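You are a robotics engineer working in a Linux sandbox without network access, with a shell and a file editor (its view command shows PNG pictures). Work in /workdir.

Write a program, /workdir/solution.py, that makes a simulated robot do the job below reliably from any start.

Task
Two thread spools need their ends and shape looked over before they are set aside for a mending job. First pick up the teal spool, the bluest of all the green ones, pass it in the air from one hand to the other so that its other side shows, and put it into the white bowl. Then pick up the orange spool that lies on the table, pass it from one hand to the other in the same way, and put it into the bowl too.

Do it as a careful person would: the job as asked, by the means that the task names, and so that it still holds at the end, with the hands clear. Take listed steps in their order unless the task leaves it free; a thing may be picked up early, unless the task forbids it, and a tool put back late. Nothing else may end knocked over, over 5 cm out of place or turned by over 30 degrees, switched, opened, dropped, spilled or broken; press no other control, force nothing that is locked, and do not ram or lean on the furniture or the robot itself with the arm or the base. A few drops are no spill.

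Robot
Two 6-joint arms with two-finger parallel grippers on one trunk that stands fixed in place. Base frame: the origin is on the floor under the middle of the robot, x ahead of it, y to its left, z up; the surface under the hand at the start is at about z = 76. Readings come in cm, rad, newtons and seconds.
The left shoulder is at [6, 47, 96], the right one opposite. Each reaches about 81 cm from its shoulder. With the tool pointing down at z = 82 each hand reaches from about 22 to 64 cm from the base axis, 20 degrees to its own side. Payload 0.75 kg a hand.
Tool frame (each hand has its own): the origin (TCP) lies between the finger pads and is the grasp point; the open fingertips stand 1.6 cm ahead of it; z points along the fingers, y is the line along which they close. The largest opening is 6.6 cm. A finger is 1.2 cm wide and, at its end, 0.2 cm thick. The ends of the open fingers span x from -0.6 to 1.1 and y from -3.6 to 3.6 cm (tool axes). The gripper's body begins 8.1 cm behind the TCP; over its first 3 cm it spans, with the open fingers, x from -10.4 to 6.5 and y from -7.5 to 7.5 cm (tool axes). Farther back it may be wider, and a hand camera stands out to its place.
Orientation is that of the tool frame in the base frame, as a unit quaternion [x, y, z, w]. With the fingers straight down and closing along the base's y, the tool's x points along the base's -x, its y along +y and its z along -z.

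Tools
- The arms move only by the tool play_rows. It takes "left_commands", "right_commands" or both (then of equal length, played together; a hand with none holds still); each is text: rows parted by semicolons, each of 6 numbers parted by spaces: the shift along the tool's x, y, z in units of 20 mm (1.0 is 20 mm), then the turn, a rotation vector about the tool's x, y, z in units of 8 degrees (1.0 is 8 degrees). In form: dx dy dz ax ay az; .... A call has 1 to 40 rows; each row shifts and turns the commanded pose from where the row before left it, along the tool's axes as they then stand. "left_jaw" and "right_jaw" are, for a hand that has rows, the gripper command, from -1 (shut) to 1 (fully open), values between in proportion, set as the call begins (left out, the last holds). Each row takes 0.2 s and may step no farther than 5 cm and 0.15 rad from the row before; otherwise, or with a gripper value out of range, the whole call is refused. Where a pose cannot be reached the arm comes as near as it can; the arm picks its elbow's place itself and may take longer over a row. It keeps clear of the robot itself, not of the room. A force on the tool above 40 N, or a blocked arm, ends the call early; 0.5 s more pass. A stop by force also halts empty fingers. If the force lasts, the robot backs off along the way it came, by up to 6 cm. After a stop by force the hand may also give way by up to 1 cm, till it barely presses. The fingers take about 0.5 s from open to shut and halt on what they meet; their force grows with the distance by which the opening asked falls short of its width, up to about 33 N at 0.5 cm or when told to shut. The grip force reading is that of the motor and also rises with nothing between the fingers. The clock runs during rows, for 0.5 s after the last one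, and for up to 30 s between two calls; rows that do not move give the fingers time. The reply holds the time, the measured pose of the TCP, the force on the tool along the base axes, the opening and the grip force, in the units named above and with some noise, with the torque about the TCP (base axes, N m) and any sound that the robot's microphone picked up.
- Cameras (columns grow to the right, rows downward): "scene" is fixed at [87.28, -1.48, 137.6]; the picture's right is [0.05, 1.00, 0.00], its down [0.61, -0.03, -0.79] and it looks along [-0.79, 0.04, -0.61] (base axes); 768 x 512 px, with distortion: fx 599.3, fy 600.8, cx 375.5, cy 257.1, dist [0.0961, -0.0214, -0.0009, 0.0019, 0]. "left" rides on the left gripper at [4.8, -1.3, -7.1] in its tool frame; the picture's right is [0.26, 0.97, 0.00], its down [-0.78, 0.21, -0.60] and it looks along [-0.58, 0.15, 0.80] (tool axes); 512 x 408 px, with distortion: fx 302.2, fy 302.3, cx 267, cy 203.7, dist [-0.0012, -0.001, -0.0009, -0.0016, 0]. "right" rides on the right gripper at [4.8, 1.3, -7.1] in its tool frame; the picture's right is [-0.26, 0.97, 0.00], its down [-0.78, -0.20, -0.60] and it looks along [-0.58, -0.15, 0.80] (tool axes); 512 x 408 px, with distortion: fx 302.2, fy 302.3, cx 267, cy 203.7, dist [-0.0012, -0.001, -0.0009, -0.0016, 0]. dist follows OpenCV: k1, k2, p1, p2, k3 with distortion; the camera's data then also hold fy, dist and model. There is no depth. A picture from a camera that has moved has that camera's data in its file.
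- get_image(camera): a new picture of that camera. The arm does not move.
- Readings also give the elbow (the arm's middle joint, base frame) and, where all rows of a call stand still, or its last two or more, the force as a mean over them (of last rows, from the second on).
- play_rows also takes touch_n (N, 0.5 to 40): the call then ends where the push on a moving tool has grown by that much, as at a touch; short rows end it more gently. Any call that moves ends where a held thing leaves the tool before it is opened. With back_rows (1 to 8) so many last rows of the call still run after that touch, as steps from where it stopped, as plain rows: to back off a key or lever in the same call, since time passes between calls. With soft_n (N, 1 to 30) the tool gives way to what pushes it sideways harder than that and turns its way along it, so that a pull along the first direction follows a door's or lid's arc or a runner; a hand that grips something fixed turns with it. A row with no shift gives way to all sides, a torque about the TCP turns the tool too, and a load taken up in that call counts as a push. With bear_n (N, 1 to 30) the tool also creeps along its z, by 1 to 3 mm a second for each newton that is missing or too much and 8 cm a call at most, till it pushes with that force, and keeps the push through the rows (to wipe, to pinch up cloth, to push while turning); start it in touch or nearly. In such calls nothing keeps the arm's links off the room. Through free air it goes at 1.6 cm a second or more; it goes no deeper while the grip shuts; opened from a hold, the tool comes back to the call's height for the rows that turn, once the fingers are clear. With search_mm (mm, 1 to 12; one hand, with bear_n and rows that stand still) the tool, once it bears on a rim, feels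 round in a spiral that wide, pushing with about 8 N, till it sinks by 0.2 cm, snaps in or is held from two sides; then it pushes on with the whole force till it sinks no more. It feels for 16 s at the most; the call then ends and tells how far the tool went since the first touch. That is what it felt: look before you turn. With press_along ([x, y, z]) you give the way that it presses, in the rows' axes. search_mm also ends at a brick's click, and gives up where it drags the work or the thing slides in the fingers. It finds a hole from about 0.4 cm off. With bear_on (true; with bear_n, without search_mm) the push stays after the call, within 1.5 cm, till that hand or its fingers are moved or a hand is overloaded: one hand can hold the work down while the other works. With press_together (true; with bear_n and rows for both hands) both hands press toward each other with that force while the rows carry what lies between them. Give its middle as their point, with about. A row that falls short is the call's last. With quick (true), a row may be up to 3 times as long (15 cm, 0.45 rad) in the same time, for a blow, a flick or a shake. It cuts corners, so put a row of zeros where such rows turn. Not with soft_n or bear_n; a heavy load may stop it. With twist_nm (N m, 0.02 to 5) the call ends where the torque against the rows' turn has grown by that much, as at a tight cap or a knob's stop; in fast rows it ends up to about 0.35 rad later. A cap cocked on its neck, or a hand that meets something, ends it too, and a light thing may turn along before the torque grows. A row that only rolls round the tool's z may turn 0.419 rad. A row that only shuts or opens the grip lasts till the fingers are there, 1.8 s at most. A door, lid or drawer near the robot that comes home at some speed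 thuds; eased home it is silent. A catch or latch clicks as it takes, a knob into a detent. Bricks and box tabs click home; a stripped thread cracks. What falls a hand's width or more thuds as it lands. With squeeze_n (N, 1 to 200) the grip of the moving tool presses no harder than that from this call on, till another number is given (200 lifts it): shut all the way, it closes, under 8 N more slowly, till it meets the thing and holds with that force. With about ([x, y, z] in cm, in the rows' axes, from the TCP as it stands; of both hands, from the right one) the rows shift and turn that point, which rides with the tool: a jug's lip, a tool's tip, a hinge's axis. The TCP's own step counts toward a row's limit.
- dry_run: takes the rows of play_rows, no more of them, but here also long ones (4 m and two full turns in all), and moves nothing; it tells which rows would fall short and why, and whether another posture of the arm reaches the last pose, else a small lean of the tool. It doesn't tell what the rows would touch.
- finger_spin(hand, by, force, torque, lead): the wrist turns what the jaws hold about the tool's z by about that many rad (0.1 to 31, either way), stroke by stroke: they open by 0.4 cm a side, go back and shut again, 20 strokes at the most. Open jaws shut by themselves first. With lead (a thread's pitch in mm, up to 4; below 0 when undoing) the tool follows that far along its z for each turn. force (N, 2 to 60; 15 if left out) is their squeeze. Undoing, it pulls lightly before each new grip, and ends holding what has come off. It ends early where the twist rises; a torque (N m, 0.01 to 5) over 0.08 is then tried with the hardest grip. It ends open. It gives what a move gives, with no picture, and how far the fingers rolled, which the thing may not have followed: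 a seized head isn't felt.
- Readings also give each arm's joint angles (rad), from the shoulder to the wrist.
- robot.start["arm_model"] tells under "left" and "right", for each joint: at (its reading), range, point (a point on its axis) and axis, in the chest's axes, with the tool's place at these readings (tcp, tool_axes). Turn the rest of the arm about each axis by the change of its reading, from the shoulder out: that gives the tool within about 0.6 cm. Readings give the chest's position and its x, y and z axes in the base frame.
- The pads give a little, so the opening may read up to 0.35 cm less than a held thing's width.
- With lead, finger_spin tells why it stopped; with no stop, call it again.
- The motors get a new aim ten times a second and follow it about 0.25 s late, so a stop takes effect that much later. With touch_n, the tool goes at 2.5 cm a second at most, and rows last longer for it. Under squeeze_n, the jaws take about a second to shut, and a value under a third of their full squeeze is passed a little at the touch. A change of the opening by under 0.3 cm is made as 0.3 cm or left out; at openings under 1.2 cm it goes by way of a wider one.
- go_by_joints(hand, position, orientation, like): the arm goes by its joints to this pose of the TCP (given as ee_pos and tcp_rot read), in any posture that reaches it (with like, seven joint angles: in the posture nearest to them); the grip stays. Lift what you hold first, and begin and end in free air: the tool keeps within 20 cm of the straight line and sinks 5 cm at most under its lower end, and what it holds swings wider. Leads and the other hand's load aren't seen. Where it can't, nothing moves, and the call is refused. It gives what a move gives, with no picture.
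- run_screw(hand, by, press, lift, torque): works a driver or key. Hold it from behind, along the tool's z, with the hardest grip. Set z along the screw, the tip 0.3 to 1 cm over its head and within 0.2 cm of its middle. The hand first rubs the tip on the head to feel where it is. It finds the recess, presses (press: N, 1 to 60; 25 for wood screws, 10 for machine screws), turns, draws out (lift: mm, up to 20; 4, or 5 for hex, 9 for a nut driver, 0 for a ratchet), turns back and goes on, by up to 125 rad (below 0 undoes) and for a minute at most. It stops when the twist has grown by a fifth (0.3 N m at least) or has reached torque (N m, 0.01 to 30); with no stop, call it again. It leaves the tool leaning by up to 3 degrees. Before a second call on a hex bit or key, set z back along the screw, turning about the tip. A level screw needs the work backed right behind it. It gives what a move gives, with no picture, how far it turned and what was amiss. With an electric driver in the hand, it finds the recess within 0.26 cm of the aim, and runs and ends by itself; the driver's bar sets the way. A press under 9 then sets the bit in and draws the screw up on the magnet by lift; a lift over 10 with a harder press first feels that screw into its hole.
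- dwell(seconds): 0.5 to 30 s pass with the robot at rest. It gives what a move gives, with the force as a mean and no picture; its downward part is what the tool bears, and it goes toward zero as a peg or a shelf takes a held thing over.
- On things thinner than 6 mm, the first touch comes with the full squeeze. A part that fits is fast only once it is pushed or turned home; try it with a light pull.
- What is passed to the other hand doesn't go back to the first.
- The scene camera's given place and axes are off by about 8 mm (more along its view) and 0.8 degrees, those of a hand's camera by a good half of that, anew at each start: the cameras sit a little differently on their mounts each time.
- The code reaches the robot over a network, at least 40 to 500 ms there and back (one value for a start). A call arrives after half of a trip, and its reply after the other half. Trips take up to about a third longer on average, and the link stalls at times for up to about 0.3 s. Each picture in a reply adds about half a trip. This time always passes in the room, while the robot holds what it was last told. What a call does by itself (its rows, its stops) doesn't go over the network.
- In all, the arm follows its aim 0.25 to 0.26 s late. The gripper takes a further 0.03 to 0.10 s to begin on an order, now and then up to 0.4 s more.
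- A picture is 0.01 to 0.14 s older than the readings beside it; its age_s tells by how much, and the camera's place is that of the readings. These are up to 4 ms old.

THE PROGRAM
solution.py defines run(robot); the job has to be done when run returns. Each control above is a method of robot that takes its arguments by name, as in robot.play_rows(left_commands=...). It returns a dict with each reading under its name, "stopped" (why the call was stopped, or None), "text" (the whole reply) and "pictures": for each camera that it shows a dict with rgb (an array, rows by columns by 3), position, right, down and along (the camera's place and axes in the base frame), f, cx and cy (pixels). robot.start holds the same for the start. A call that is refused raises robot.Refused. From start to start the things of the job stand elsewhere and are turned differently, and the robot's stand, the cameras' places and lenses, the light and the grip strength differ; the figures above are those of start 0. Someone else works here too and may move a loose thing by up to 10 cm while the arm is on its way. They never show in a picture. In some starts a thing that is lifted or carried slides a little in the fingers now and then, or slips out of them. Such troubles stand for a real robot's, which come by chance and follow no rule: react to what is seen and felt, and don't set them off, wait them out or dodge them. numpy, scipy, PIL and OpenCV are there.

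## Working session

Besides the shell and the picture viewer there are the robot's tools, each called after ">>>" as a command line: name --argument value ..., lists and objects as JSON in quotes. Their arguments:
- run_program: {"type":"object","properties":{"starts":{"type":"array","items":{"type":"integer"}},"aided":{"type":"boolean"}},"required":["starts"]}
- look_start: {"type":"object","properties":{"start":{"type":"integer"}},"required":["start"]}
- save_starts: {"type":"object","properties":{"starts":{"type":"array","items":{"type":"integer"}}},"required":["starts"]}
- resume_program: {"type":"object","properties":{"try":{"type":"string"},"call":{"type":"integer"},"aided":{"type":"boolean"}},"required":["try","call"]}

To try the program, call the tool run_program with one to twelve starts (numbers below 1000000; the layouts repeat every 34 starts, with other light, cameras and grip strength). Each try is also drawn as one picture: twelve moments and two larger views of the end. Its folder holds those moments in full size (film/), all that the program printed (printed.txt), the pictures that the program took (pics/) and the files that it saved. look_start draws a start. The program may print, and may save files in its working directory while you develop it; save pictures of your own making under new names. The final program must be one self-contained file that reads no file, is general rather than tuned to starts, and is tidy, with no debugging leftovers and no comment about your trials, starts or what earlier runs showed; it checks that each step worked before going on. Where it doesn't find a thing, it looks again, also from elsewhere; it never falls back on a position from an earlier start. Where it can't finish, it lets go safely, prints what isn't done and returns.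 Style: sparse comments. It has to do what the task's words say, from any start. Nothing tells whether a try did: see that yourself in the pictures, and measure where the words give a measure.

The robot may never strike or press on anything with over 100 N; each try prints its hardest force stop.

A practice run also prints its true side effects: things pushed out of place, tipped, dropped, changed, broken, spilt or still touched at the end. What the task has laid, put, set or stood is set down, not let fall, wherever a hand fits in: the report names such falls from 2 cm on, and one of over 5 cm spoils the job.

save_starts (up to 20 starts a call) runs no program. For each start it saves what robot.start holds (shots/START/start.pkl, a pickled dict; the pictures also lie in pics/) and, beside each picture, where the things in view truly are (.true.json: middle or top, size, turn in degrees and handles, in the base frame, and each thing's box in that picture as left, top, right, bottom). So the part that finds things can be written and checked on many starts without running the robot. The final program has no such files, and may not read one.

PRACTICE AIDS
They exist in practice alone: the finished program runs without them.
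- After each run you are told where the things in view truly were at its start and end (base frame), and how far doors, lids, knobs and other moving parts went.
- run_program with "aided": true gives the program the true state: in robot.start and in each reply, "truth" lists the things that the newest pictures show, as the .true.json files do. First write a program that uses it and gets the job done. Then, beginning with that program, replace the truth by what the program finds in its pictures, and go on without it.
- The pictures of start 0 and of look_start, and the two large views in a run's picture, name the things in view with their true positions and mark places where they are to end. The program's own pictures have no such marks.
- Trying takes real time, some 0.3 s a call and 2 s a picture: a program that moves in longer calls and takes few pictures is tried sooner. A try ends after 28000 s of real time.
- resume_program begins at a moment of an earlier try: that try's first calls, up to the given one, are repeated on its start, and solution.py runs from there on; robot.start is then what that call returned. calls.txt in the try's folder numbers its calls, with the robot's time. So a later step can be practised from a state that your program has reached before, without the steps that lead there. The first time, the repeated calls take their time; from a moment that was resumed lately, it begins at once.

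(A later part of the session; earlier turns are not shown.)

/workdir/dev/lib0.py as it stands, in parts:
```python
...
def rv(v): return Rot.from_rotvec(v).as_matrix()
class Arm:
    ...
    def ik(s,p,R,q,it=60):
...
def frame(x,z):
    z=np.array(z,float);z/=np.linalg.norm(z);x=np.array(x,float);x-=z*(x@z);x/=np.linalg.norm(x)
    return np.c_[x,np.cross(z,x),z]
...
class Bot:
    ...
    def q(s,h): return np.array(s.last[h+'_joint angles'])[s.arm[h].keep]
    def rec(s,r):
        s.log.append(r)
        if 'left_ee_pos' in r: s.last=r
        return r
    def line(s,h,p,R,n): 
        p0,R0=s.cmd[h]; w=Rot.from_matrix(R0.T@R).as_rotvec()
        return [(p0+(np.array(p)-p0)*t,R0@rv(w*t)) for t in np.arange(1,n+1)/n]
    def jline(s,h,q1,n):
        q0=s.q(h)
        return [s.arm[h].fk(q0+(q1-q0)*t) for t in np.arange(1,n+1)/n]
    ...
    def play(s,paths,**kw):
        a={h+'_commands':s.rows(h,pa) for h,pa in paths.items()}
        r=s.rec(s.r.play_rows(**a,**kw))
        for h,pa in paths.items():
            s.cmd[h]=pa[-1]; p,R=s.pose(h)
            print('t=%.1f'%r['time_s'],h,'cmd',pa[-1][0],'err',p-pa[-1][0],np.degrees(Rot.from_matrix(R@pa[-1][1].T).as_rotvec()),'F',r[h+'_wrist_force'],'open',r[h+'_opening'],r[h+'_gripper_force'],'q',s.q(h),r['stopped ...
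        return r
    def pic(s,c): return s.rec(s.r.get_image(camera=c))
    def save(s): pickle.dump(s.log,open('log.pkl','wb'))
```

```bash
cd /workdir; python3 - <<'EOF'
s=open('dev/lib0.py').read()
a=s.index("            print('t=%.1f'"); b=s.index("        return r\n    def pic")
s=s[:a]+"""            qc,e=s.arm[h].ik(*pa[-1],s.q(h)); r[h+'_qc']=qc; r[h+'_cmd']=pa[-1]
            print('t=%.1f'%r['time_s'],h[0],'cmd',pa[-1][0],'err',p-pa[-1][0],'lag mrad',np.round((qc-s.q(h))*1000).astype(int),'dq',np.round((s.q(h)-q0[h])*1000).astype(int),'op',r[h+'_opening'],r[h+'_gripper_force'],r['stopped'] or '')
"""+s[b:]
s=s.replace("        r=s.rec(s.r.play_rows(","        q0={h:s.q(h) for h in paths}\n        r=s.rec(s.r.play_rows(")
open('dev/lib0.py','w').write(s)
EOF
cp dev/lib0.py solution.py; cat >> solution.py <<'EOF'
def run(robot):
    b=Bot(robot)
    T=robot.start['truth']; T=T['things'] if isinstance(T,dict) else T
    sp=[t for t in T if t['name']=='thread spool']; sp.sort(key=lambda t:-t['size'][0])
    bowl=np.array([t for t in T if 'bowl' in t['name']][0]['centre'])
    ax=np.array([np.cos(np.radians(30)),np.sin(np.radians(30)),0])
    def go(h,p,R,n=None,**kw):
        p0,R0=b.cmd[h]
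        n=n or int(max(2,np.linalg.norm(p-p0)/2.5,np.linalg.norm(Rot.from_matrix(R0.T@R).as_rotvec())/0.12)+1)
        return b.play({h:b.line(h,p,R,n)},**kw)
    def truth():
        T=b.log[-1]['truth']; T=T['things'] if isinstance(T,dict) else T
        print('   truth',[(t['centre'],t.get('yaw'),t.get('tilt')) for t in T if t['name']=='thread spool'])
    # left over orange
    R=rv(np.array([-0.7,-0.7,0])*np.radians(10))@frame(-ax,[0,0,-1]); c=np.array(sp[1]['centre']); g=c-ax*1.1+[0,0,0.6]
    for d in (14,8,4,2):
        go('left',g-R[:,2]*d,R); b.pic('left')
    go('left',g-R[:,2]*14,R)
    p=b.cmd['left'][0]
    for v in ([0,0,.3],[0,0,.3],[0,0,-.3],[0,0,-.3],[0,0,-.3],[0,0,-.6],[0,0,-.6],[0,0,-.3],[.3,0,0],[.3,0,0],[.6,0,0],[-.3,0,0],[-.6,0,0],[-.6,0,0],[0,.5,0],[0,1,0],[0,-.5,0],[0,-1,0],[0,0,0],[0,0,0]):
        p=p+v; go('left',p,R)
    R=rv(np.array([-0.7,-0.7,0])*np.radians(10))@frame([-1,0,0],[0,0,-1])
    for d in (22,14,8):
        go('left',bowl-[0,0,0]-R[:,2]*d,R); b.pic('left')
    go('left',np.array([32,25,98.]),R)
    R=rv(np.array([0.7,-0.7,0])*np.radians(10))@frame(-ax,[0,0,-1]); c=np.array(sp[0]['centre']); g=c-ax*1.1+[0,0,0.6]
    for d in (14,8,4,2,0):
        go('right',g-R[:,2]*d,R); b.pic('right'); truth()
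    b.play({'right':[b.cmd['right']]*3},right_jaw=-1); b.pic('right'); truth()
    go('right',g+[0,0,14],R); b.pic('right'); truth()
    RL=frame([1,0,0],[0,-1,0]); RR=frame([-1,0,0],[0,1,0])
    qL,e=b.arm['left'].ik(np.array([42.2,12,93.]),RL,np.array([.64,.74,1.65,2.07,1.15,2.2]))
    qR,e=b.arm['right'].ik(np.array([40,0,93.]),RR,np.array([.64,.74,1.65,2.07,1.15,-.94]))
    b.play({'left':b.jline('left',qL,30),'right':b.jline('right',qR,30)})
    b.pic('right'); truth(); b.pic('scene')
    for y in (12,8,5):
        go('left',np.array([42.2,y,93.]),RL); b.pic('left')
    go('left',np.array([42.2,20,93.]),RL)
    R=rv(np.array([0.7,-0.7,0])*np.radians(15))@frame([-1,0,0],[0,0,-1])
    qR,e=b.arm['right'].ik(bowl-R[:,2]*16,R,b.arm['right'].at)
    b.play({'right':b.jline('right',qR,25)})
    for d in (16,11,7,4,1.5):
        go('right',bowl-[1.2,0,0]-R[:,2]*d,R); b.pic('right'); truth()
    b.pic('scene')
    b.play({'right':[b.cmd['right']]*4},right_jaw=0.4); b.pic('right'); truth()
    for d in (8,16):
        go('right',bowl-[1.2,0,0]-R[:,2]*d,R); b.pic('right'); truth()
    b.pic('scene')
    b.save()
EOF
```

```text
(no output)
```

>>> run_program --starts '[0]' --aided true

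```text
start 0: the program ran to its end; ended at 89 s after 79 calls; force stops 0; side effects: none; picture: runs/004_start0/film.png
truly, at the start (base frame, cm): thread spool middle [44.6, -8.4, 77.8], turned -60.0 degrees; damping bowl middle [32.9, 3.1, 78.6], turned -79.0 degrees; thread spool middle [44.5, 5.5, 77.4], turned -60.0 degrees; button middle [54.7, -21.2, 76.6], turned -90.0 degrees; button middle [55.8, -23.9, 76.6], turned -40.0 degrees; moss green thread spool middle [56.8, 17.8, 77.5], turned 34.0 degrees; button tray middle [57.0, -25.0, 76.9], turned -87.0 degrees; button middle [58.9, -21.6, 76.6], turned 60.0 degrees; button middle [54.9, -28.7, 76.6], turned 10.0 degrees; button middle [57.4, -26.2, 76.6], turned 110.0 degrees; forest green thread spool middle [59.6, 19.5, 77.5], turned 33.0 degrees; forest green thread spool middle [60.1, 9.4, 77.5], turned 33.0 degrees; taped bottle green thread spool middle [60.9, 1.6, 77.7], turned 34.0 degrees; leaf green thread spool middle [64.0, -3.1, 77.7], turned 33.0 degrees; button middle [59.2, -28.8, 76.6], turned 160.0 degrees; lint roller middle [61.9, 29.6, 78.5], turned 1.0 degrees
truly, at the end (base frame, cm): thread spool middle [32.7, 1.8, 78.5], turned -90.0 degrees; damping bowl middle [32.3, 2.3, 78.6], turned -74.0 degrees; thread spool middle [44.5, 5.5, 77.4], turned -60.0 degrees; moss green thread spool middle [56.8, 17.8, 77.5], turned 34.0 degrees; lint roller middle [61.9, 29.6, 78.5], turned 1.0 degrees; forest green thread spool middle [60.1, 9.4, 77.5], turned 33.0 degrees; forest green thread spool middle [62.8, 10.8, 77.5], turned 33.0 degrees; taped forest green thread spool middle [65.4, 12.6, 77.6], turned 33.0 degrees; felt patch middle [57.0, 38.5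, 76.1], turned -85.0 degrees; taped bottle green thread spool middle [60.9, 1.6, 77.7], turned 34.0 degrees; taped bottle green thread spool middle [63.6, 3.6, 77.7], turned 34.0 degrees; taped jade green thread spool middle [66.4, 5.6, 77.7], turned 34.0 degrees; taped leaf green thread spool middle [69.7, 7.0, 77.7], turned 34.0 degrees; leaf green thread spool middle [64.0, -3.1, 77.7], turned 33.0 degrees; leaf green thread spool middle [72.6, 8.9, 77.8], turned 34.0 degrees; jade green thread spool middle [69.5, 0.8, 77.8], turned 32.0 degrees
truly, parts that move: lint roller drum turns from 0 (shut) to 360 (open) degrees: 0 at the start, 0 to 0 on the way, 0 at the end; stitch pattern dial turns from -60 (shut) to 60 (open) degrees: -60 at the start, -60 to -60 on the way, -60 at the end; stitch length dial turns from -60 (shut) to 60 (open) degrees: -20 at the start, -20 to -20 on the way, -20 at the end; power switch slides from 0 (shut) to 22 (open) mm: 0 at the start, 0 to 0 on the way, 0 at the end
5  0.24  0.67] lag mrad [-3  7 10  6 -1 -4] dq [ -117    91   485  2099   -30 -1229] op 3.54 33.1 
   truth [([43.7, 0.1, 95.0], -2.0, 95), ([44.5, 5.5, 77.4], -60.0, 90)]
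t=64.1 l cmd [42.2 12.  93. ] err [-0.2  -0.07  0.3 ] lag mrad [ 0  6 -2  4 -7  4] dq [-2  0 -2  0  0  0] op 6.6 0.0 
t=65.6 l cmd [42.2  8.  93. ] err [-0.19  0.29  0.33] lag mrad [  6  10 -12   2 -12  10] dq [ 84  29 -65  69 -60  15] op 6.6 0.1 
t=67.3 l cmd [42.2  5.  93. ] err [-0.24  0.29  0.44] lag mrad [  4  16 -16   1  -9   8] dq [ 65  25 -63  44 -54  20] op 6.6 0.2 
t=69.7 l cmd [42.2 20.  93. ] err [ 0.19 -0.28 -0.94] lag mrad [ -7 -31   9 -13  -3   1] dq [-344  -60  215 -260  232  -58] op 6.6 0.1 
t=75.4 r cmd [30.    0.2  94.07] err [-0.14 -0.4  -1.89] lag mrad [  2 -31  -9  -4  -5   4] dq [  457  -180  -393 -2198   -39  2123] op 3.44 28.9 
t=76.7 r cmd [28.8   0.2  94.07] err [ 0.21  0.03 -1.47] lag mrad [  4 -36  14  -1  -6   2] dq [ 21 -12   5 -10  -7  28] op 3.44 29.7 
   truth [([30.6, -0.3, 91.3], -93.0, 85), ([44.5, 5.5, 77.4], -60.0, 90)]
t=78.2 r cmd [29.71  1.11 89.23] err [0.01 0.22 0.84] lag mrad [ -2   9  12  -2 -10   4] dq [  -4   45   19   -3 -104    1] op 3.44 29.4 
   truth [([31.5, 0.8, 88.8], -93.0, 86), ([44.5, 5.5, 77.4], -60.0, 90)]
t=79.8 r cmd [30.43  1.83 85.37] err [-0.02 -0.02  0.51] lag mrad [ -1  10   3  -2 -10   6] dq [ -8  82   2  -4 -75   0] op 3.44 29.5 
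   truth [([32.2, 1.2, 84.6], -93.0, 85), ([44.5, 5.5, 77.4], -60.0, 90)]
t=81.4 r cmd [30.98  2.38 82.47] err [-0.13 -0.25  0.25] lag mrad [ 0  9 -6 -3 -9  7] dq [ -6  68  -9  -2 -51   0] op 3.44 28.9 
   truth [([32.8, 1.5, 81.4], -93.0, 85), ([44.5, 5.5, 77.4], -60.0, 90)]
t=83.0 r cmd [31.43  2.83 80.05] err [-0.1  -0.11  0.43] lag mrad [-2 11 -4 -2 -9  3] dq [ -3  58 -26  -3 -37   4] op 3.44 28.6 
   truth [([33.3, 2.0, 79.2], -94.0, 86), ([44.5, 5.5, 77.4], -60.0, 90)]
t=85.1 r cmd [31.43  2.83 80.05] err [ 0.08 -0.1   0.43] lag mrad [-2  9 -2  9 -6 -2] dq [  0   2  -2 -11  -3   5] op 4.63 0.1 
   truth [([33.0, 2.7, 78.5], -90.0, 90), ([44.5, 5.5, 77.4], -60.0, 90)]
t=86.9 r cmd [30.25  1.65 86.33] err [ 0.18 -0.13 -1.32] lag mrad [  1 -32  14   9  -5  -4] dq [   9 -108   30    6  104    0] op 4.63 0.1 
   truth [([32.7, 1.8, 78.5], -90.0, 90), ([44.5, 5.5, 77.4], -60.0, 90)]
t=88.7 r cmd [28.8   0.2  94.07] err [ 0.12 -0.31 -1.83] lag mrad [  2 -34   0   8  -5  -5] dq [  14 -149    0    8  165   -3] op 4.63 0.1 
   truth [([32.7, 1.8, 78.5], -90.0, 90), ([44.5, 5.5, 77.4], -60.0, 90)]
```

```bash
cd /workdir; head -52 runs/004_start0/printed.txt | cut -c1-170; cat > dev/mont.py <<'EOF'
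import sys, glob, cv2, numpy as np, os
def mont(files,out,cols=4,w=420):
    ims=[]
    for f in files:
        im=cv2.imread(f); im=cv2.resize(im,(w,int(w*408/512)),interpolation=cv2.INTER_AREA)
        cv2.putText(im,os.path.basename(f)[:-4],(4,16),0,0.55,(0,255,255),2); ims.append(im)
    while len(ims)%cols: ims.append(ims[0]*0)
    cv2.imwrite(out,np.vstack([np.hstack(ims[i:i+cols]) for i in range(0,len(ims),cols)]))
if __name__=='__main__':
    fs=sorted(glob.glob(sys.argv[1])); a=int(sys.argv[2]) if len(sys.argv)>2 else 0; b=int(sys.argv[3]) if len(sys.argv)>3 else 99
    print(len(fs)); mont(fs[a:b],'dev/m.png',int(sys.argv[4]) if len(sys.argv)>4 else 5,int(sys.argv[5]) if len(sys.argv)>5 else 340)
EOF
python3 dev/mont.py 'runs/004_start0/pics/*.png' 3 33
```

```text
t=2.0 l cmd [41.85  6.65 91.79] err [-0.36  0.16  0.4 ] lag mrad [ -2  11  -4  -2 -16   4] dq [ -42  346 -178   -9 -343  482] op 6.6 0.1 
t=3.6 l cmd [42.57  5.92 85.88] err [ 0.1  -0.27  0.95] lag mrad [-1 13 11 -2 -9 -1] dq [  -2   99   12    0 -135    5] op 6.6 0.1 
t=5.2 l cmd [43.06  5.44 81.94] err [-0.07 -0.14  0.78] lag mrad [ -2  15   0  -3 -10  -1] dq [  0  77   4   0 -71   0] op 6.6 0.1 
t=6.8 l cmd [43.3   5.19 79.97] err [-0.19  0.08  0.43] lag mrad [ 0 12 -5 -3 -8  0] dq [ -2  47  -6   0 -34   0] op 6.6 0.0 
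t=8.7 l cmd [41.85  6.65 91.79] err [-0.22  0.24 -2.05] lag mrad [  0 -34  -7  -2   2  -1] dq [   2 -178   -7    0  222    0] op 6.6 0.0 
t=10.0 l cmd [41.85  6.65 92.09] err [-0.23  0.27 -2.18] lag mrad [  0 -35 -10  -2   3  -1] dq [ 0 -1 -3  0  7  0] op 6.6 0.2 
t=11.3 l cmd [41.85  6.65 92.39] err [-0.21  0.23 -2.12] lag mrad [  0 -36  -7  -2   1  -1] dq [ 0 -2 -9  0 11  0] op 6.6 0.0 
t=12.6 l cmd [41.85  6.65 92.09] err [-0.18  0.16 -1.72] lag mrad [  0 -31   0  -2  -6  -1] dq [ 0 -2 -1  0 -2  0] op 6.6 0.2 
t=13.9 l cmd [41.85  6.65 91.79] err [-0.07  0.07 -1.36] lag mrad [  0 -29   6  -2  -7  -1] dq [ 0  0  0  0 -7  0] op 6.6 0.0 
t=15.2 l cmd [41.85  6.65 91.49] err [ 0.02 -0.06 -1.05] lag mrad [  0 -24  11  -2  -4  -1] dq [  0  -2   1   0 -11   0] op 6.6 0.0 
t=16.4 l cmd [41.85  6.65 90.89] err [-0.01 -0.01 -0.8 ] lag mrad [  0 -19   8  -2  -6  -1] dq [  0   0  14   0 -15   0] op 6.6 0.0 
t=17.7 l cmd [41.85  6.65 90.29] err [ 0.04 -0.04 -0.51] lag mrad [  0 -13   8  -2  -5   0] dq [  0   0  11   0 -18   0] op 6.6 0.1 
t=19.1 l cmd [41.85  6.65 89.99] err [ 0.09 -0.09 -0.25] lag mrad [  0 -10  10  -2  -6   0] dq [ 0  0  3  0 -7  0] op 6.6 0.0 
t=20.3 l cmd [42.15  6.65 89.99] err [-0.12 -0.01 -0.24] lag mrad [-1 -3 -2 -1  0 -2] dq [-3  0  0  0  0 -3] op 6.6 0.2 
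t=21.6 l cmd [42.45  6.65 89.99] err [-0.09  0.15 -0.06] lag mrad [ 1  4 -8  0  3  0] dq [-7  0 -7  0  2 -7] op 6.6 0.1 
t=22.9 l cmd [43.05  6.65 89.99] err [-0.03  0.15  0.28] lag mrad [ 2 10 -9 -1  2  2] dq [ -9   9 -26   2  12 -11] op 6.6 0.1 
t=24.2 l cmd [42.75  6.65 89.99] err [0.25 0.06 0.31] lag mrad [ 4  3  7 -1 -5  7] dq [ 2  0 -2  0  2  0] op 6.6 0.0 
t=25.6 l cmd [42.15  6.65 89.99] err [ 0.24 -0.01 -0.28] lag mrad [  4 -12  14  -3  -7   7] dq [ 9  0 19  0 -9  9] op 6.6 0.1 
t=26.8 l cmd [41.55  6.65 89.99] err [ 0.08  0.1  -1.22] lag mrad [  5 -26   7  -5  -4   6] dq [  8   0  32   0 -14  11] op 6.6 0.2 
t=28.1 l cmd [41.55  7.15 89.99] err [-0.12 -0.   -1.58] lag mrad [  0 -35   7  -4  -4  -1] dq [ -2  -5  23   0 -10   0] op 6.6 0.0 
t=29.4 l cmd [41.55  8.15 89.99] err [-0.11  0.01 -1.48] lag mrad [ -1 -33   7  -1  -5  -2] dq [-12 -28  45   0 -18 -14] op 6.6 0.0 
t=30.7 l cmd [41.55  7.65 89.99] err [-0.02  0.36 -1.18] lag mrad [  5 -18  -6  -2   2   6] dq [ 0 -2 -9  0  2  0] op 6.6 0.1 
t=32.0 l cmd [41.55  6.65 89.99] err [-0.07  0.24  0.06] lag mrad [  5   9 -12  -5   4   6] dq [ 14   0 -40   0  18  14] op 6.6 0.1 
t=33.3 l cmd [41.55  6.65 89.99] err [-0.05  0.21  0.09] lag mrad [  5   9 -10  -5   3   6] dq [ 0  0 -2  0  1  0] op 6.6 0.0 
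t=34.6 l cmd [41.55  6.65 89.99] err [-0.03  0.18  0.11] lag mrad [ 3  7 -9 -5  3  6] dq [ 2  2 -1  0  0  0] op 6.6 0.1 
t=36.7 l cmd [ 30.23   5.77 100.27] err [ 0.26 -0.03 -1.33] lag mrad [  3 -28   0   4   2  -4] dq [ 206 -244   92  -44  184 -304] op 6.6 0.1 
t=38.5 l cmd [31.2   4.8  92.39] err [-0.01 -0.21  0.8 ] lag mrad [-3 10 11  4 -9 -1] dq [  -2   62  103   -3 -203    0] op 6.6 0.0 
t=40.0 l cmd [31.93  4.07 86.48] err [ 0.12 -0.26  0.68] lag mrad [-2  8  9  5 -7  1] dq [  -7  109   37   -4 -143    0] op 6.6 0.1 
t=43.0 l cmd [32. 25. 98.] err [ 0.16 -0.24 -0.48] lag mrad [ -3 -18   3   2   9  -3] dq [-351 -616  495   74  131 -382] op 6.6 0.0 
t=44.7 r cmd [ 41.95 -10.65  92.19] err [-0.06  0.07  0.89] lag mrad [-3 18  2  1 -5 -4] dq [-121  117   51   -4 -368 -640] op 6.6 0.0 
   truth [([44.6, -8.4, 77.8], -60.0, 90), ([44.5, 5.5, 77.4], -60.0, 90)]
t=46.3 r cmd [42.67 -9.92 86.28] err [0.12 0.27 0.93] lag mrad [-1 13  9 -1 -7 -4] dq [  -2  109   24    2 -133    0] op 6.6 0.0 
   truth [([44.6, -8.4, 77.8], -60.0, 90), ([44.5, 5.5, 77.4], -60.0, 90)]
t=47.9 r cmd [43.16 -9.44 82.34] err [0.07 0.22 0.88] lag mrad [-1 15  2 -1 -6 -2] dq [  0  80   4   0 -80  -2] op 6.6 0.1 
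   truth [([44.6, -8.4, 77.8], -60.0, 90), ([44.5, 5.5, 77.4], -60.0, 90)]
t=49.5 r cmd [43.4  -9.19 80.37] err [-0.18 -0.04  0.33] lag mrad [-1 10 -4 -1 -7 -2] dq [  0  49  -2   0 -35   0] op 6.6 0.0 
   truth [([44.6, -8.4, 77.8], -60.0, 90), ([44.5, 5.5, 77.4], -60.0, 90)]
t=51.1 r cmd [43.65 -8.95 78.4 ] err [-0.25 -0.08  0.37] lag mrad [-1 11 -7 -3 -7 -2] dq [  0  45 -10   2 -33   0] op 6.6 0.1 
   truth [([44.6, -8.4, 77.8], -60.0, 90), ([44.5, 5.5, 77.4], -60.0, 90)]
t=52.9 r cmd [43.65 -8.95 78.4 ] err [-0.09  0.05  0.35] lag mrad [-1  9 -5 -3  0 -2] dq [ 0  2 -2  0 -7  0] op 3.55 33.1 
   truth [([44.9, -8.6, 77.8], -57.0, 90), ([44.5, 5.5, 77.4], -60.0, 90)]
t=55.0 r cmd [43.65 -8.95 92.4 ] err [-0.15 -0.14 -2.08] lag mrad [  0 -35  -6  -3   7  -1] dq [  -1 -149 -154    0  340   -2] op 3.54 32.7 
   truth [([44.6, -8.6, 89.4], -56.0, 88), ([44.5, 5.5, 77.4], -60.0, 90)]
t=62.2 l cmd [42.2 12.  93. ] err [-0.25 -0.06  0.26] lag mrad [-2  6 -4  4 -7  4] dq [-297  711  -76 1877  259 1459] op 6.6 0.0 
t=62.2 r cmd [40. -0. 93.] err [-0.05  0.24  0.67] lag mrad [-3  7 10  6 -1 -4] dq [ -117    91   485  2099   -30 -1229] op 3.54 33.1 
   truth [([43.7, 0.1, 95.0], -2.0, 95), ([44.5, 5.5, 77.4], -60.0, 90)]
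t=64.1 l cmd [42.2 12.  93. ] err [-0.2  -0.07  0.3 ] lag mrad [ 0  6 -2  4 -7  4] dq [-2  0 -2  0  0  0] op 6.6 0.0 
t=65.6 l cmd [42.2  8.  93. ] err [-0.19  0.29  0.33] lag mrad [  6  10 -12   2 -12  10] dq [ 84  29 -65  69 -60  15] op 6.6 0.1 
t=67.3 l cmd [42.2  5.  93. ] err [-0.24  0.29  0.44] lag mrad [  4  16 -16   1  -9   8] dq [ 65  25 -63  44 -54  20] op 6.6 0.2 
t=69.7 l cmd [42.2 20.  93. ] err [ 0.19 -0.28 -0.94] lag mrad [ -7 -31   9 -13  -3   1] dq [-344  -60  215 -260  232  -58] op 6.6 0.1 
t=75.4 r cmd [30.    0.2  94.07] err [-0.14 -0.4  -1.89] lag mrad [  2 -31  -9  -4  -5   4] dq [  457  -180  -393 -2198   -39  2123] op 3.44 28.9 
t=76.7 r cmd [28.8   0.2  94.07] err [ 0.21  0.03 -1.47] lag mrad [  4 -36  14  -1  -6   2] dq [ 21 -12   5 -10  -7  28] op 3.44 29.7 
32
```

View /workdir/dev/m.png

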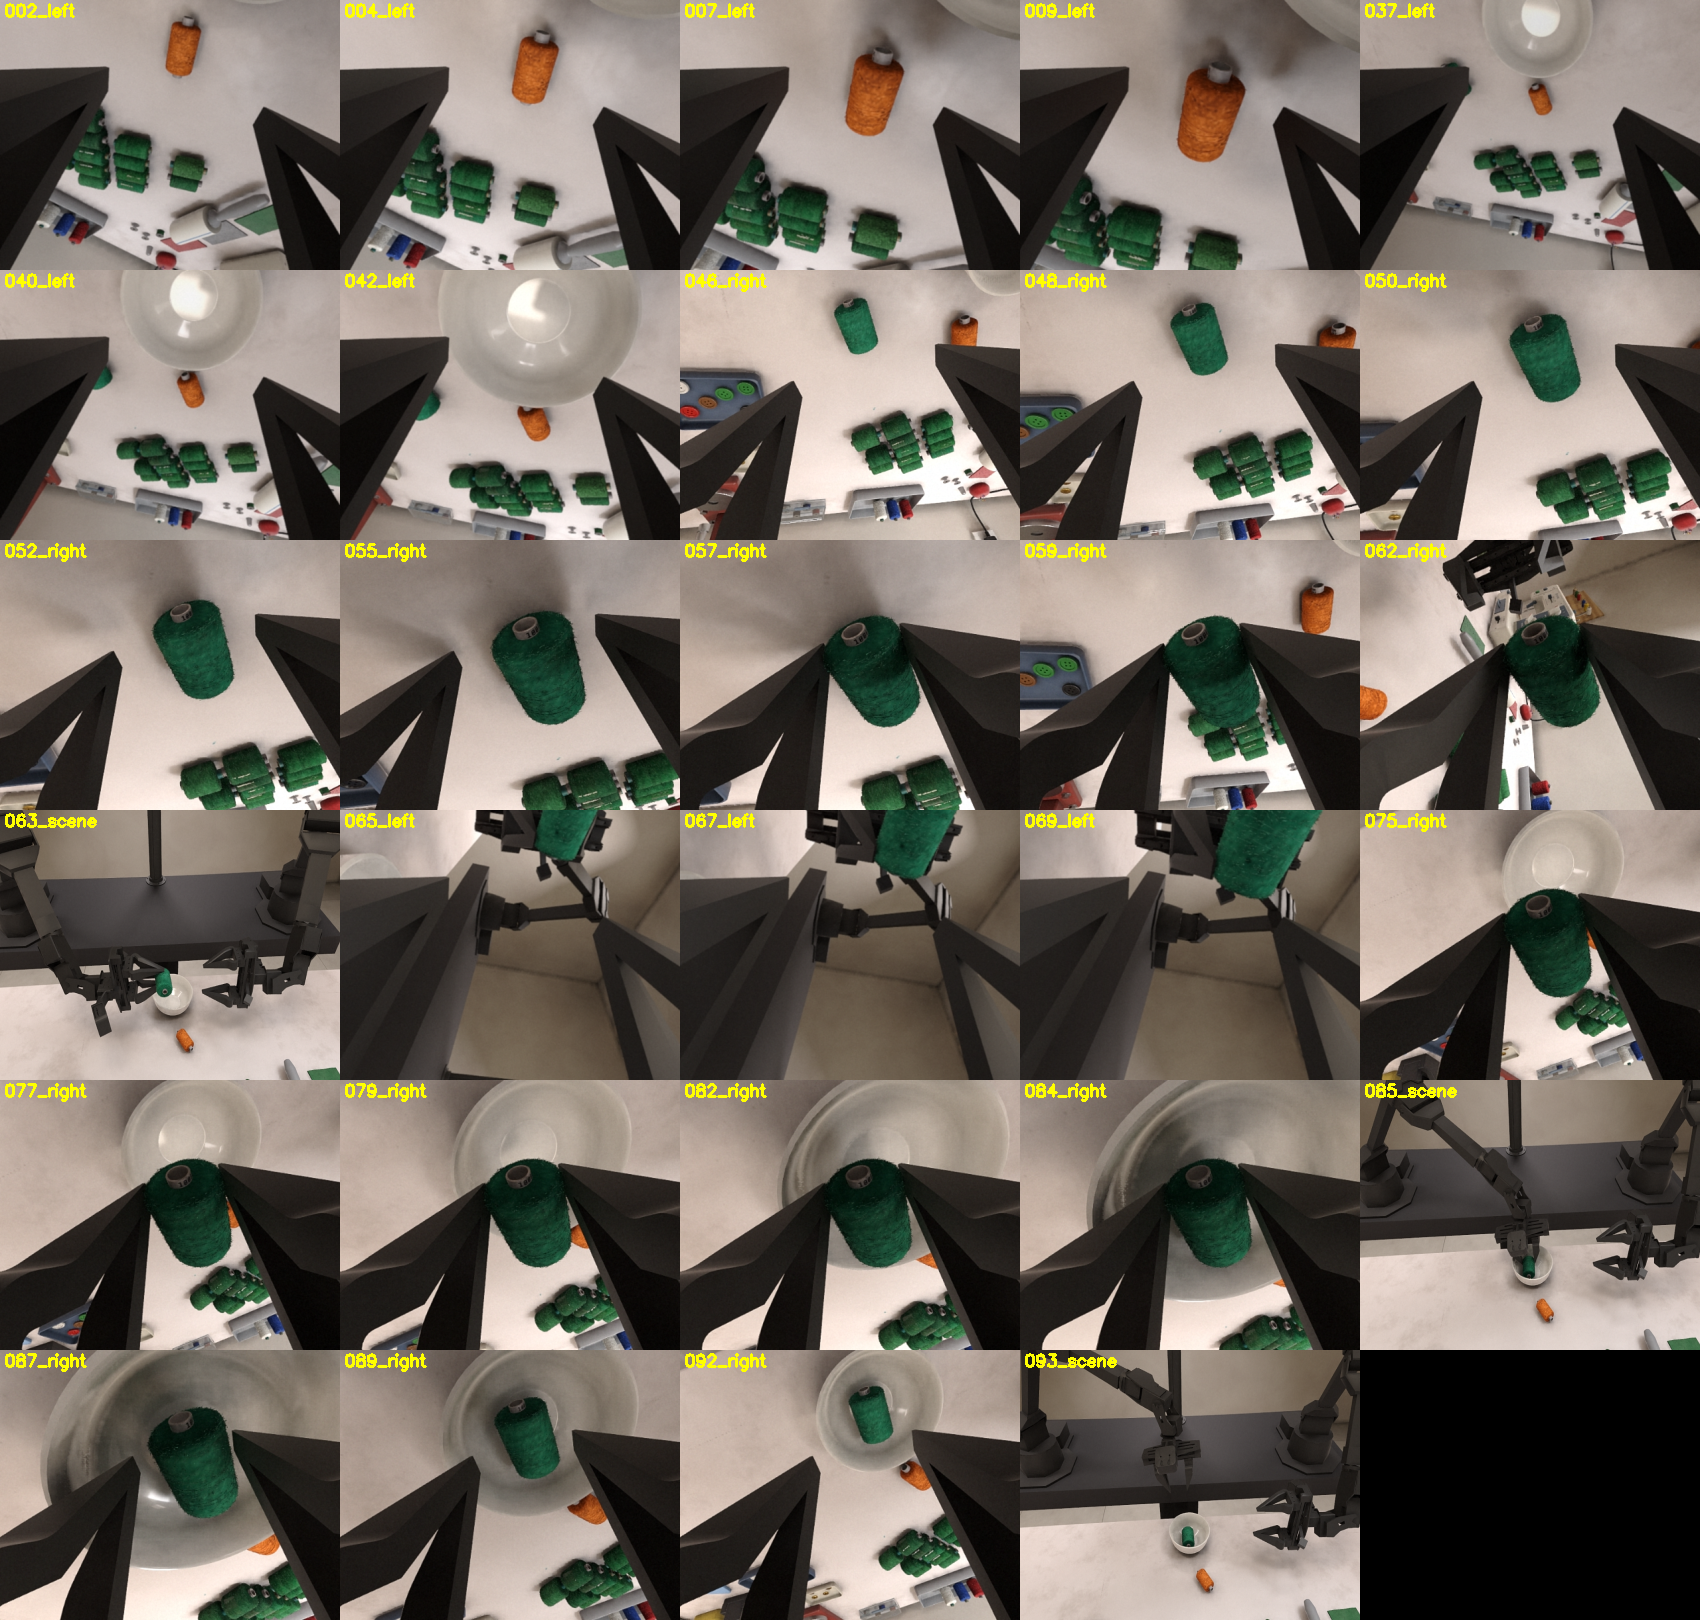

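```bash
cd /workdir; cat > dev/hues.py <<'EOF'
import pickle, json, numpy as np, cv2, collections
np.set_printoptions(precision=2,suppress=True,linewidth=170)
st=collections.defaultdict(list); margins=[]; W=[]
for s in range(40):
    d=pickle.load(open(f'shots/{s}/start.pkl','rb'))
    p=d['pictures']['scene']; im=p['rgb'].astype(np.float32)
    mx=im.max(2); mn=im.min(2); m=(mx>np.percentile(mx,60))&(mx<250)&((mx-mn)<0.35*mx)
    w=np.median(im[m]/im[m].mean(1,keepdims=True),0); W.append(w)
    imw=im/w
    hs={}
    for t in json.load(open(f'shots/{s}/pics/000_scene.true.json'))['things']:
        if 'box' not in t or not ('spool' in t['name'] or 'felt' in t['name']): continue
        l,tp,r,b=t['box']; u,v=(l+r)//2,(tp+b)//2
        if not(4<u<764 and 4<v<508): continue
        out=[]
        for I in (im,imw):
            c=I[v-3:v+4,u-3:u+4].reshape(-1,3).mean(0); h=cv2.cvtColor(c[None,None]/255,cv2.COLOR_RGB2HSV)[0,0]; out+=list(h)
        if out[1]<0.4: continue
        n=t['name']+(' teal' if t['size'][0]>3.3 else ' orange') if t['name']=='thread spool' else t['name']
        st[n].append(out); hs[n]=max(hs.get(n,0),out[3])
    if 'thread spool teal' in hs:
        o=[v for k,v in hs.items() if 'green' in k]
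        if o: margins.append(hs['thread spool teal']-max(o))
for n,v in st.items():
    v=np.array(v); print(n,len(v),'\n   min',v.min(0),'max',v.max(0),'med',np.median(v,0))
print(np.sort(margins)); print(np.min(W,0),np.max(W,0))
EOF
python3 dev/hues.py; python3 -c "
import pickle,cv2,numpy as np
d=pickle.load(open('shots/31/start.pkl','rb')); a=d['pictures']['scene']['rgb'][240:512,330:700,::-1]
d=pickle.load(open('shots/1/start.pkl','rb')); b=d['pictures']['scene']['rgb'][240:512,350:720,::-1]
cv2.imwrite('dev/h.png',cv2.resize(np.hstack([a,b]),None,fx=2.2,fy=2.2,interpolation=cv2.INTER_CUBIC))"
```

```text
thread spool teal 40 
   min [141.96   0.57   0.32 154.26   0.6    0.32] max [162.92   0.69   0.55 162.59   0.71   0.56] med [153.29   0.63   0.44 157.76   0.66   0.45]
thread spool orange 40 
   min [22.08  0.72  0.59 24.11  0.68  0.55] max [26.12  0.84  0.97 27.06  0.81  0.9 ] med [24.07  0.8   0.8  26.08  0.78  0.74]
moss green thread spool 9 
   min [ 99.15   0.4    0.35 122.35   0.38   0.35] max [126.01   0.47   0.5  131.24   0.45   0.5 ] med [112.94   0.43   0.45 124.08   0.43   0.45]
forest green thread spool 43 
   min [116.99   0.4    0.25 133.82   0.44   0.25] max [144.4    0.63   0.58 146.31   0.65   0.58] med [135.85   0.54   0.42 141.62   0.57   0.43]
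taped bottle green thread spool 14 
   min [124.64   0.42   0.25 136.03   0.47   0.25] max [143.16   0.56   0.42 145.45   0.58   0.43] med [136.23   0.49   0.36 141.54   0.52   0.37]
leaf green thread spool 5 
   min [118.54   0.44   0.38 136.4    0.5    0.38] max [137.92   0.51   0.47 141.31   0.55   0.48] med [127.96   0.45   0.41 138.58   0.52   0.41]
felt patch 4 
   min [108.79   0.4    0.47 133.42   0.44   0.47] max [134.98   0.43   0.56 142.53   0.45   0.57] med [131.52   0.42   0.5  140.1    0.44   0.5 ]
taped forest green thread spool 5 
   min [124.98   0.55   0.32 132.55   0.57   0.32] max [137.63   0.57   0.48 139.6    0.6    0.48] med [129.13   0.56   0.45 133.98   0.59   0.46]
[10.87 10.89 11.45 11.64 11.77 11.97 12.82 13.14 13.18 14.12 14.21 14.82 15.28 15.42 15.69 16.5  16.91 16.91 17.1  17.36 17.78 17.97 33.36]
[1.02 0.98 0.86] [1.15 1.01 0.99]
```

View /workdir/dev/h.png

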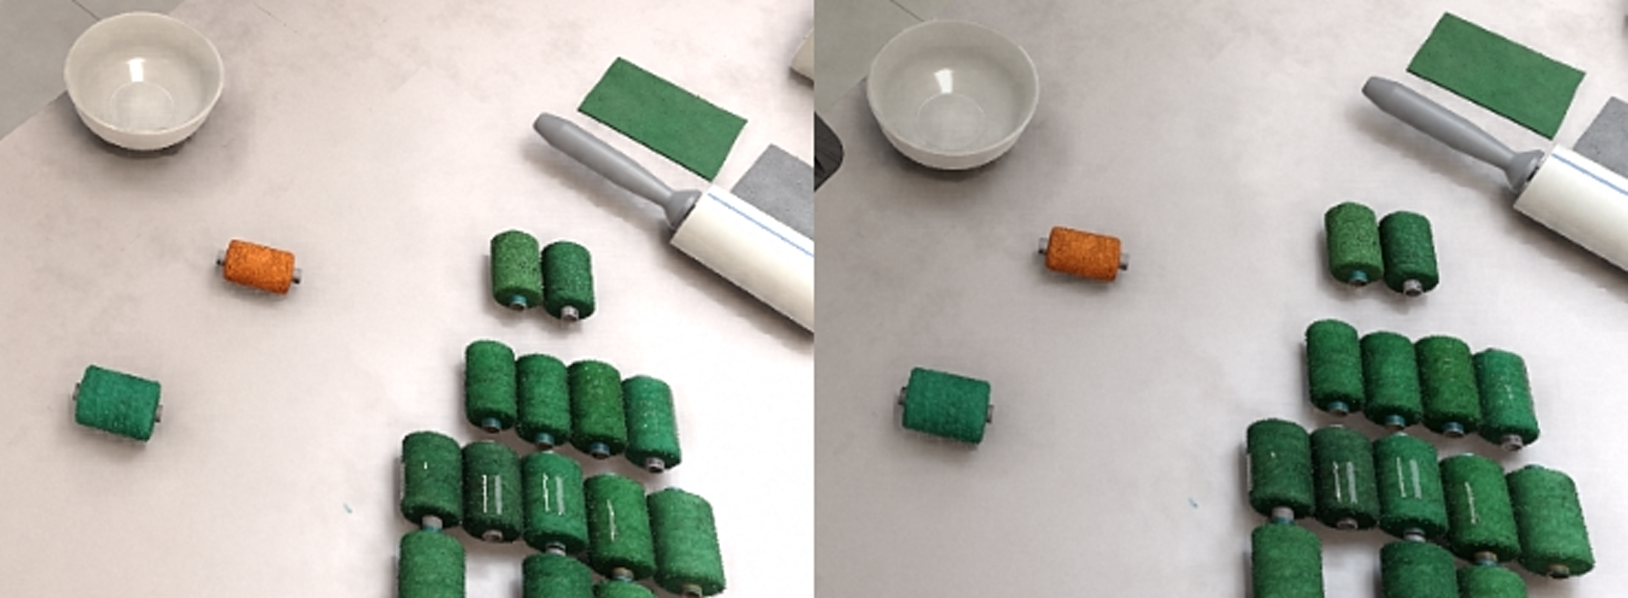

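```bash
cd /workdir; cat > dev/huemap.py <<'EOF'
import cv2,numpy as np,sys
def wb(im):
    im=im.astype(np.float32); mx=im.max(2); mn=im.min(2); m=(mx>np.percentile(mx,60))&(mx<250)&((mx-mn)<0.35*mx)
    return np.median(im[m]/im[m].mean(1,keepdims=True),0)
d='runs/004_start0/pics/'
rows=[]
for n in ('046_right','059_right','069_left','087_right'):
    im=cv2.imread(d+n+'.png')[:,:,::-1]; w=wb(cv2.imread(d+'000_'+n[4:]+'.png')[:,:,::-1]); print(w,wb(im))
    I=(im/w).astype(np.float32); h=cv2.cvtColor(cv2.GaussianBlur(I,(0,0),1.5)/255,cv2.COLOR_RGB2HSV)
    m=(h[...,1]>0.25)&(h[...,0]>90)&(h[...,0]<200)
    c=cv2.applyColorMap(np.clip((h[...,0]-130)/45*255,0,255).astype('uint8'),cv2.COLORMAP_JET); c[~m]=(im[~m]*0.5)[:,::-1]
    rows.append(c)
cv2.imwrite('dev/h.png',np.vstack([np.hstack(rows[:2]),np.hstack(rows[2:])]))
im=cv2.imread(d+'059_right.png'); print(im[130:280:15,300][:,::-1], im[200,340:400:4][:,::-1])
EOF
python3 dev/huemap.py | tr '\n' ' '
```

```text
[1.0791738  0.98740155 0.93401015] [1.0734824 0.9888535 0.9368932] [1.0791738  0.98740155 0.93401015] [1.076412   0.98870057 0.9347826 ] [1.0535117 0.9879932 0.9579832] [1.141791  1.0037594 0.8490566] [1.0791738  0.98740155 0.93401015] [1.0884956 0.9971831 0.917647 ] [[16 56 39]  [14 53 36]  [ 6 42 25]  [18 43 30]  [ 9 29 17]  [ 7 28 18]  [23 59 42]  [15 57 38]  [25 63 45]  [ 5 42 24]] [[ 15  46  32]  [ 15  49  33]  [ 21  56  39]  [147 141 135]  [ 15  21  14]  [ 17  22  15]  [ 19  19  15]  [ 12  11   8]  [ 12  10   9]  [ 16  14  11]  [ 27  29  23]  [ 29  27  22]  [ 28  28  22]  [ 32  29  26]  [ 32  31  24]] 
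```

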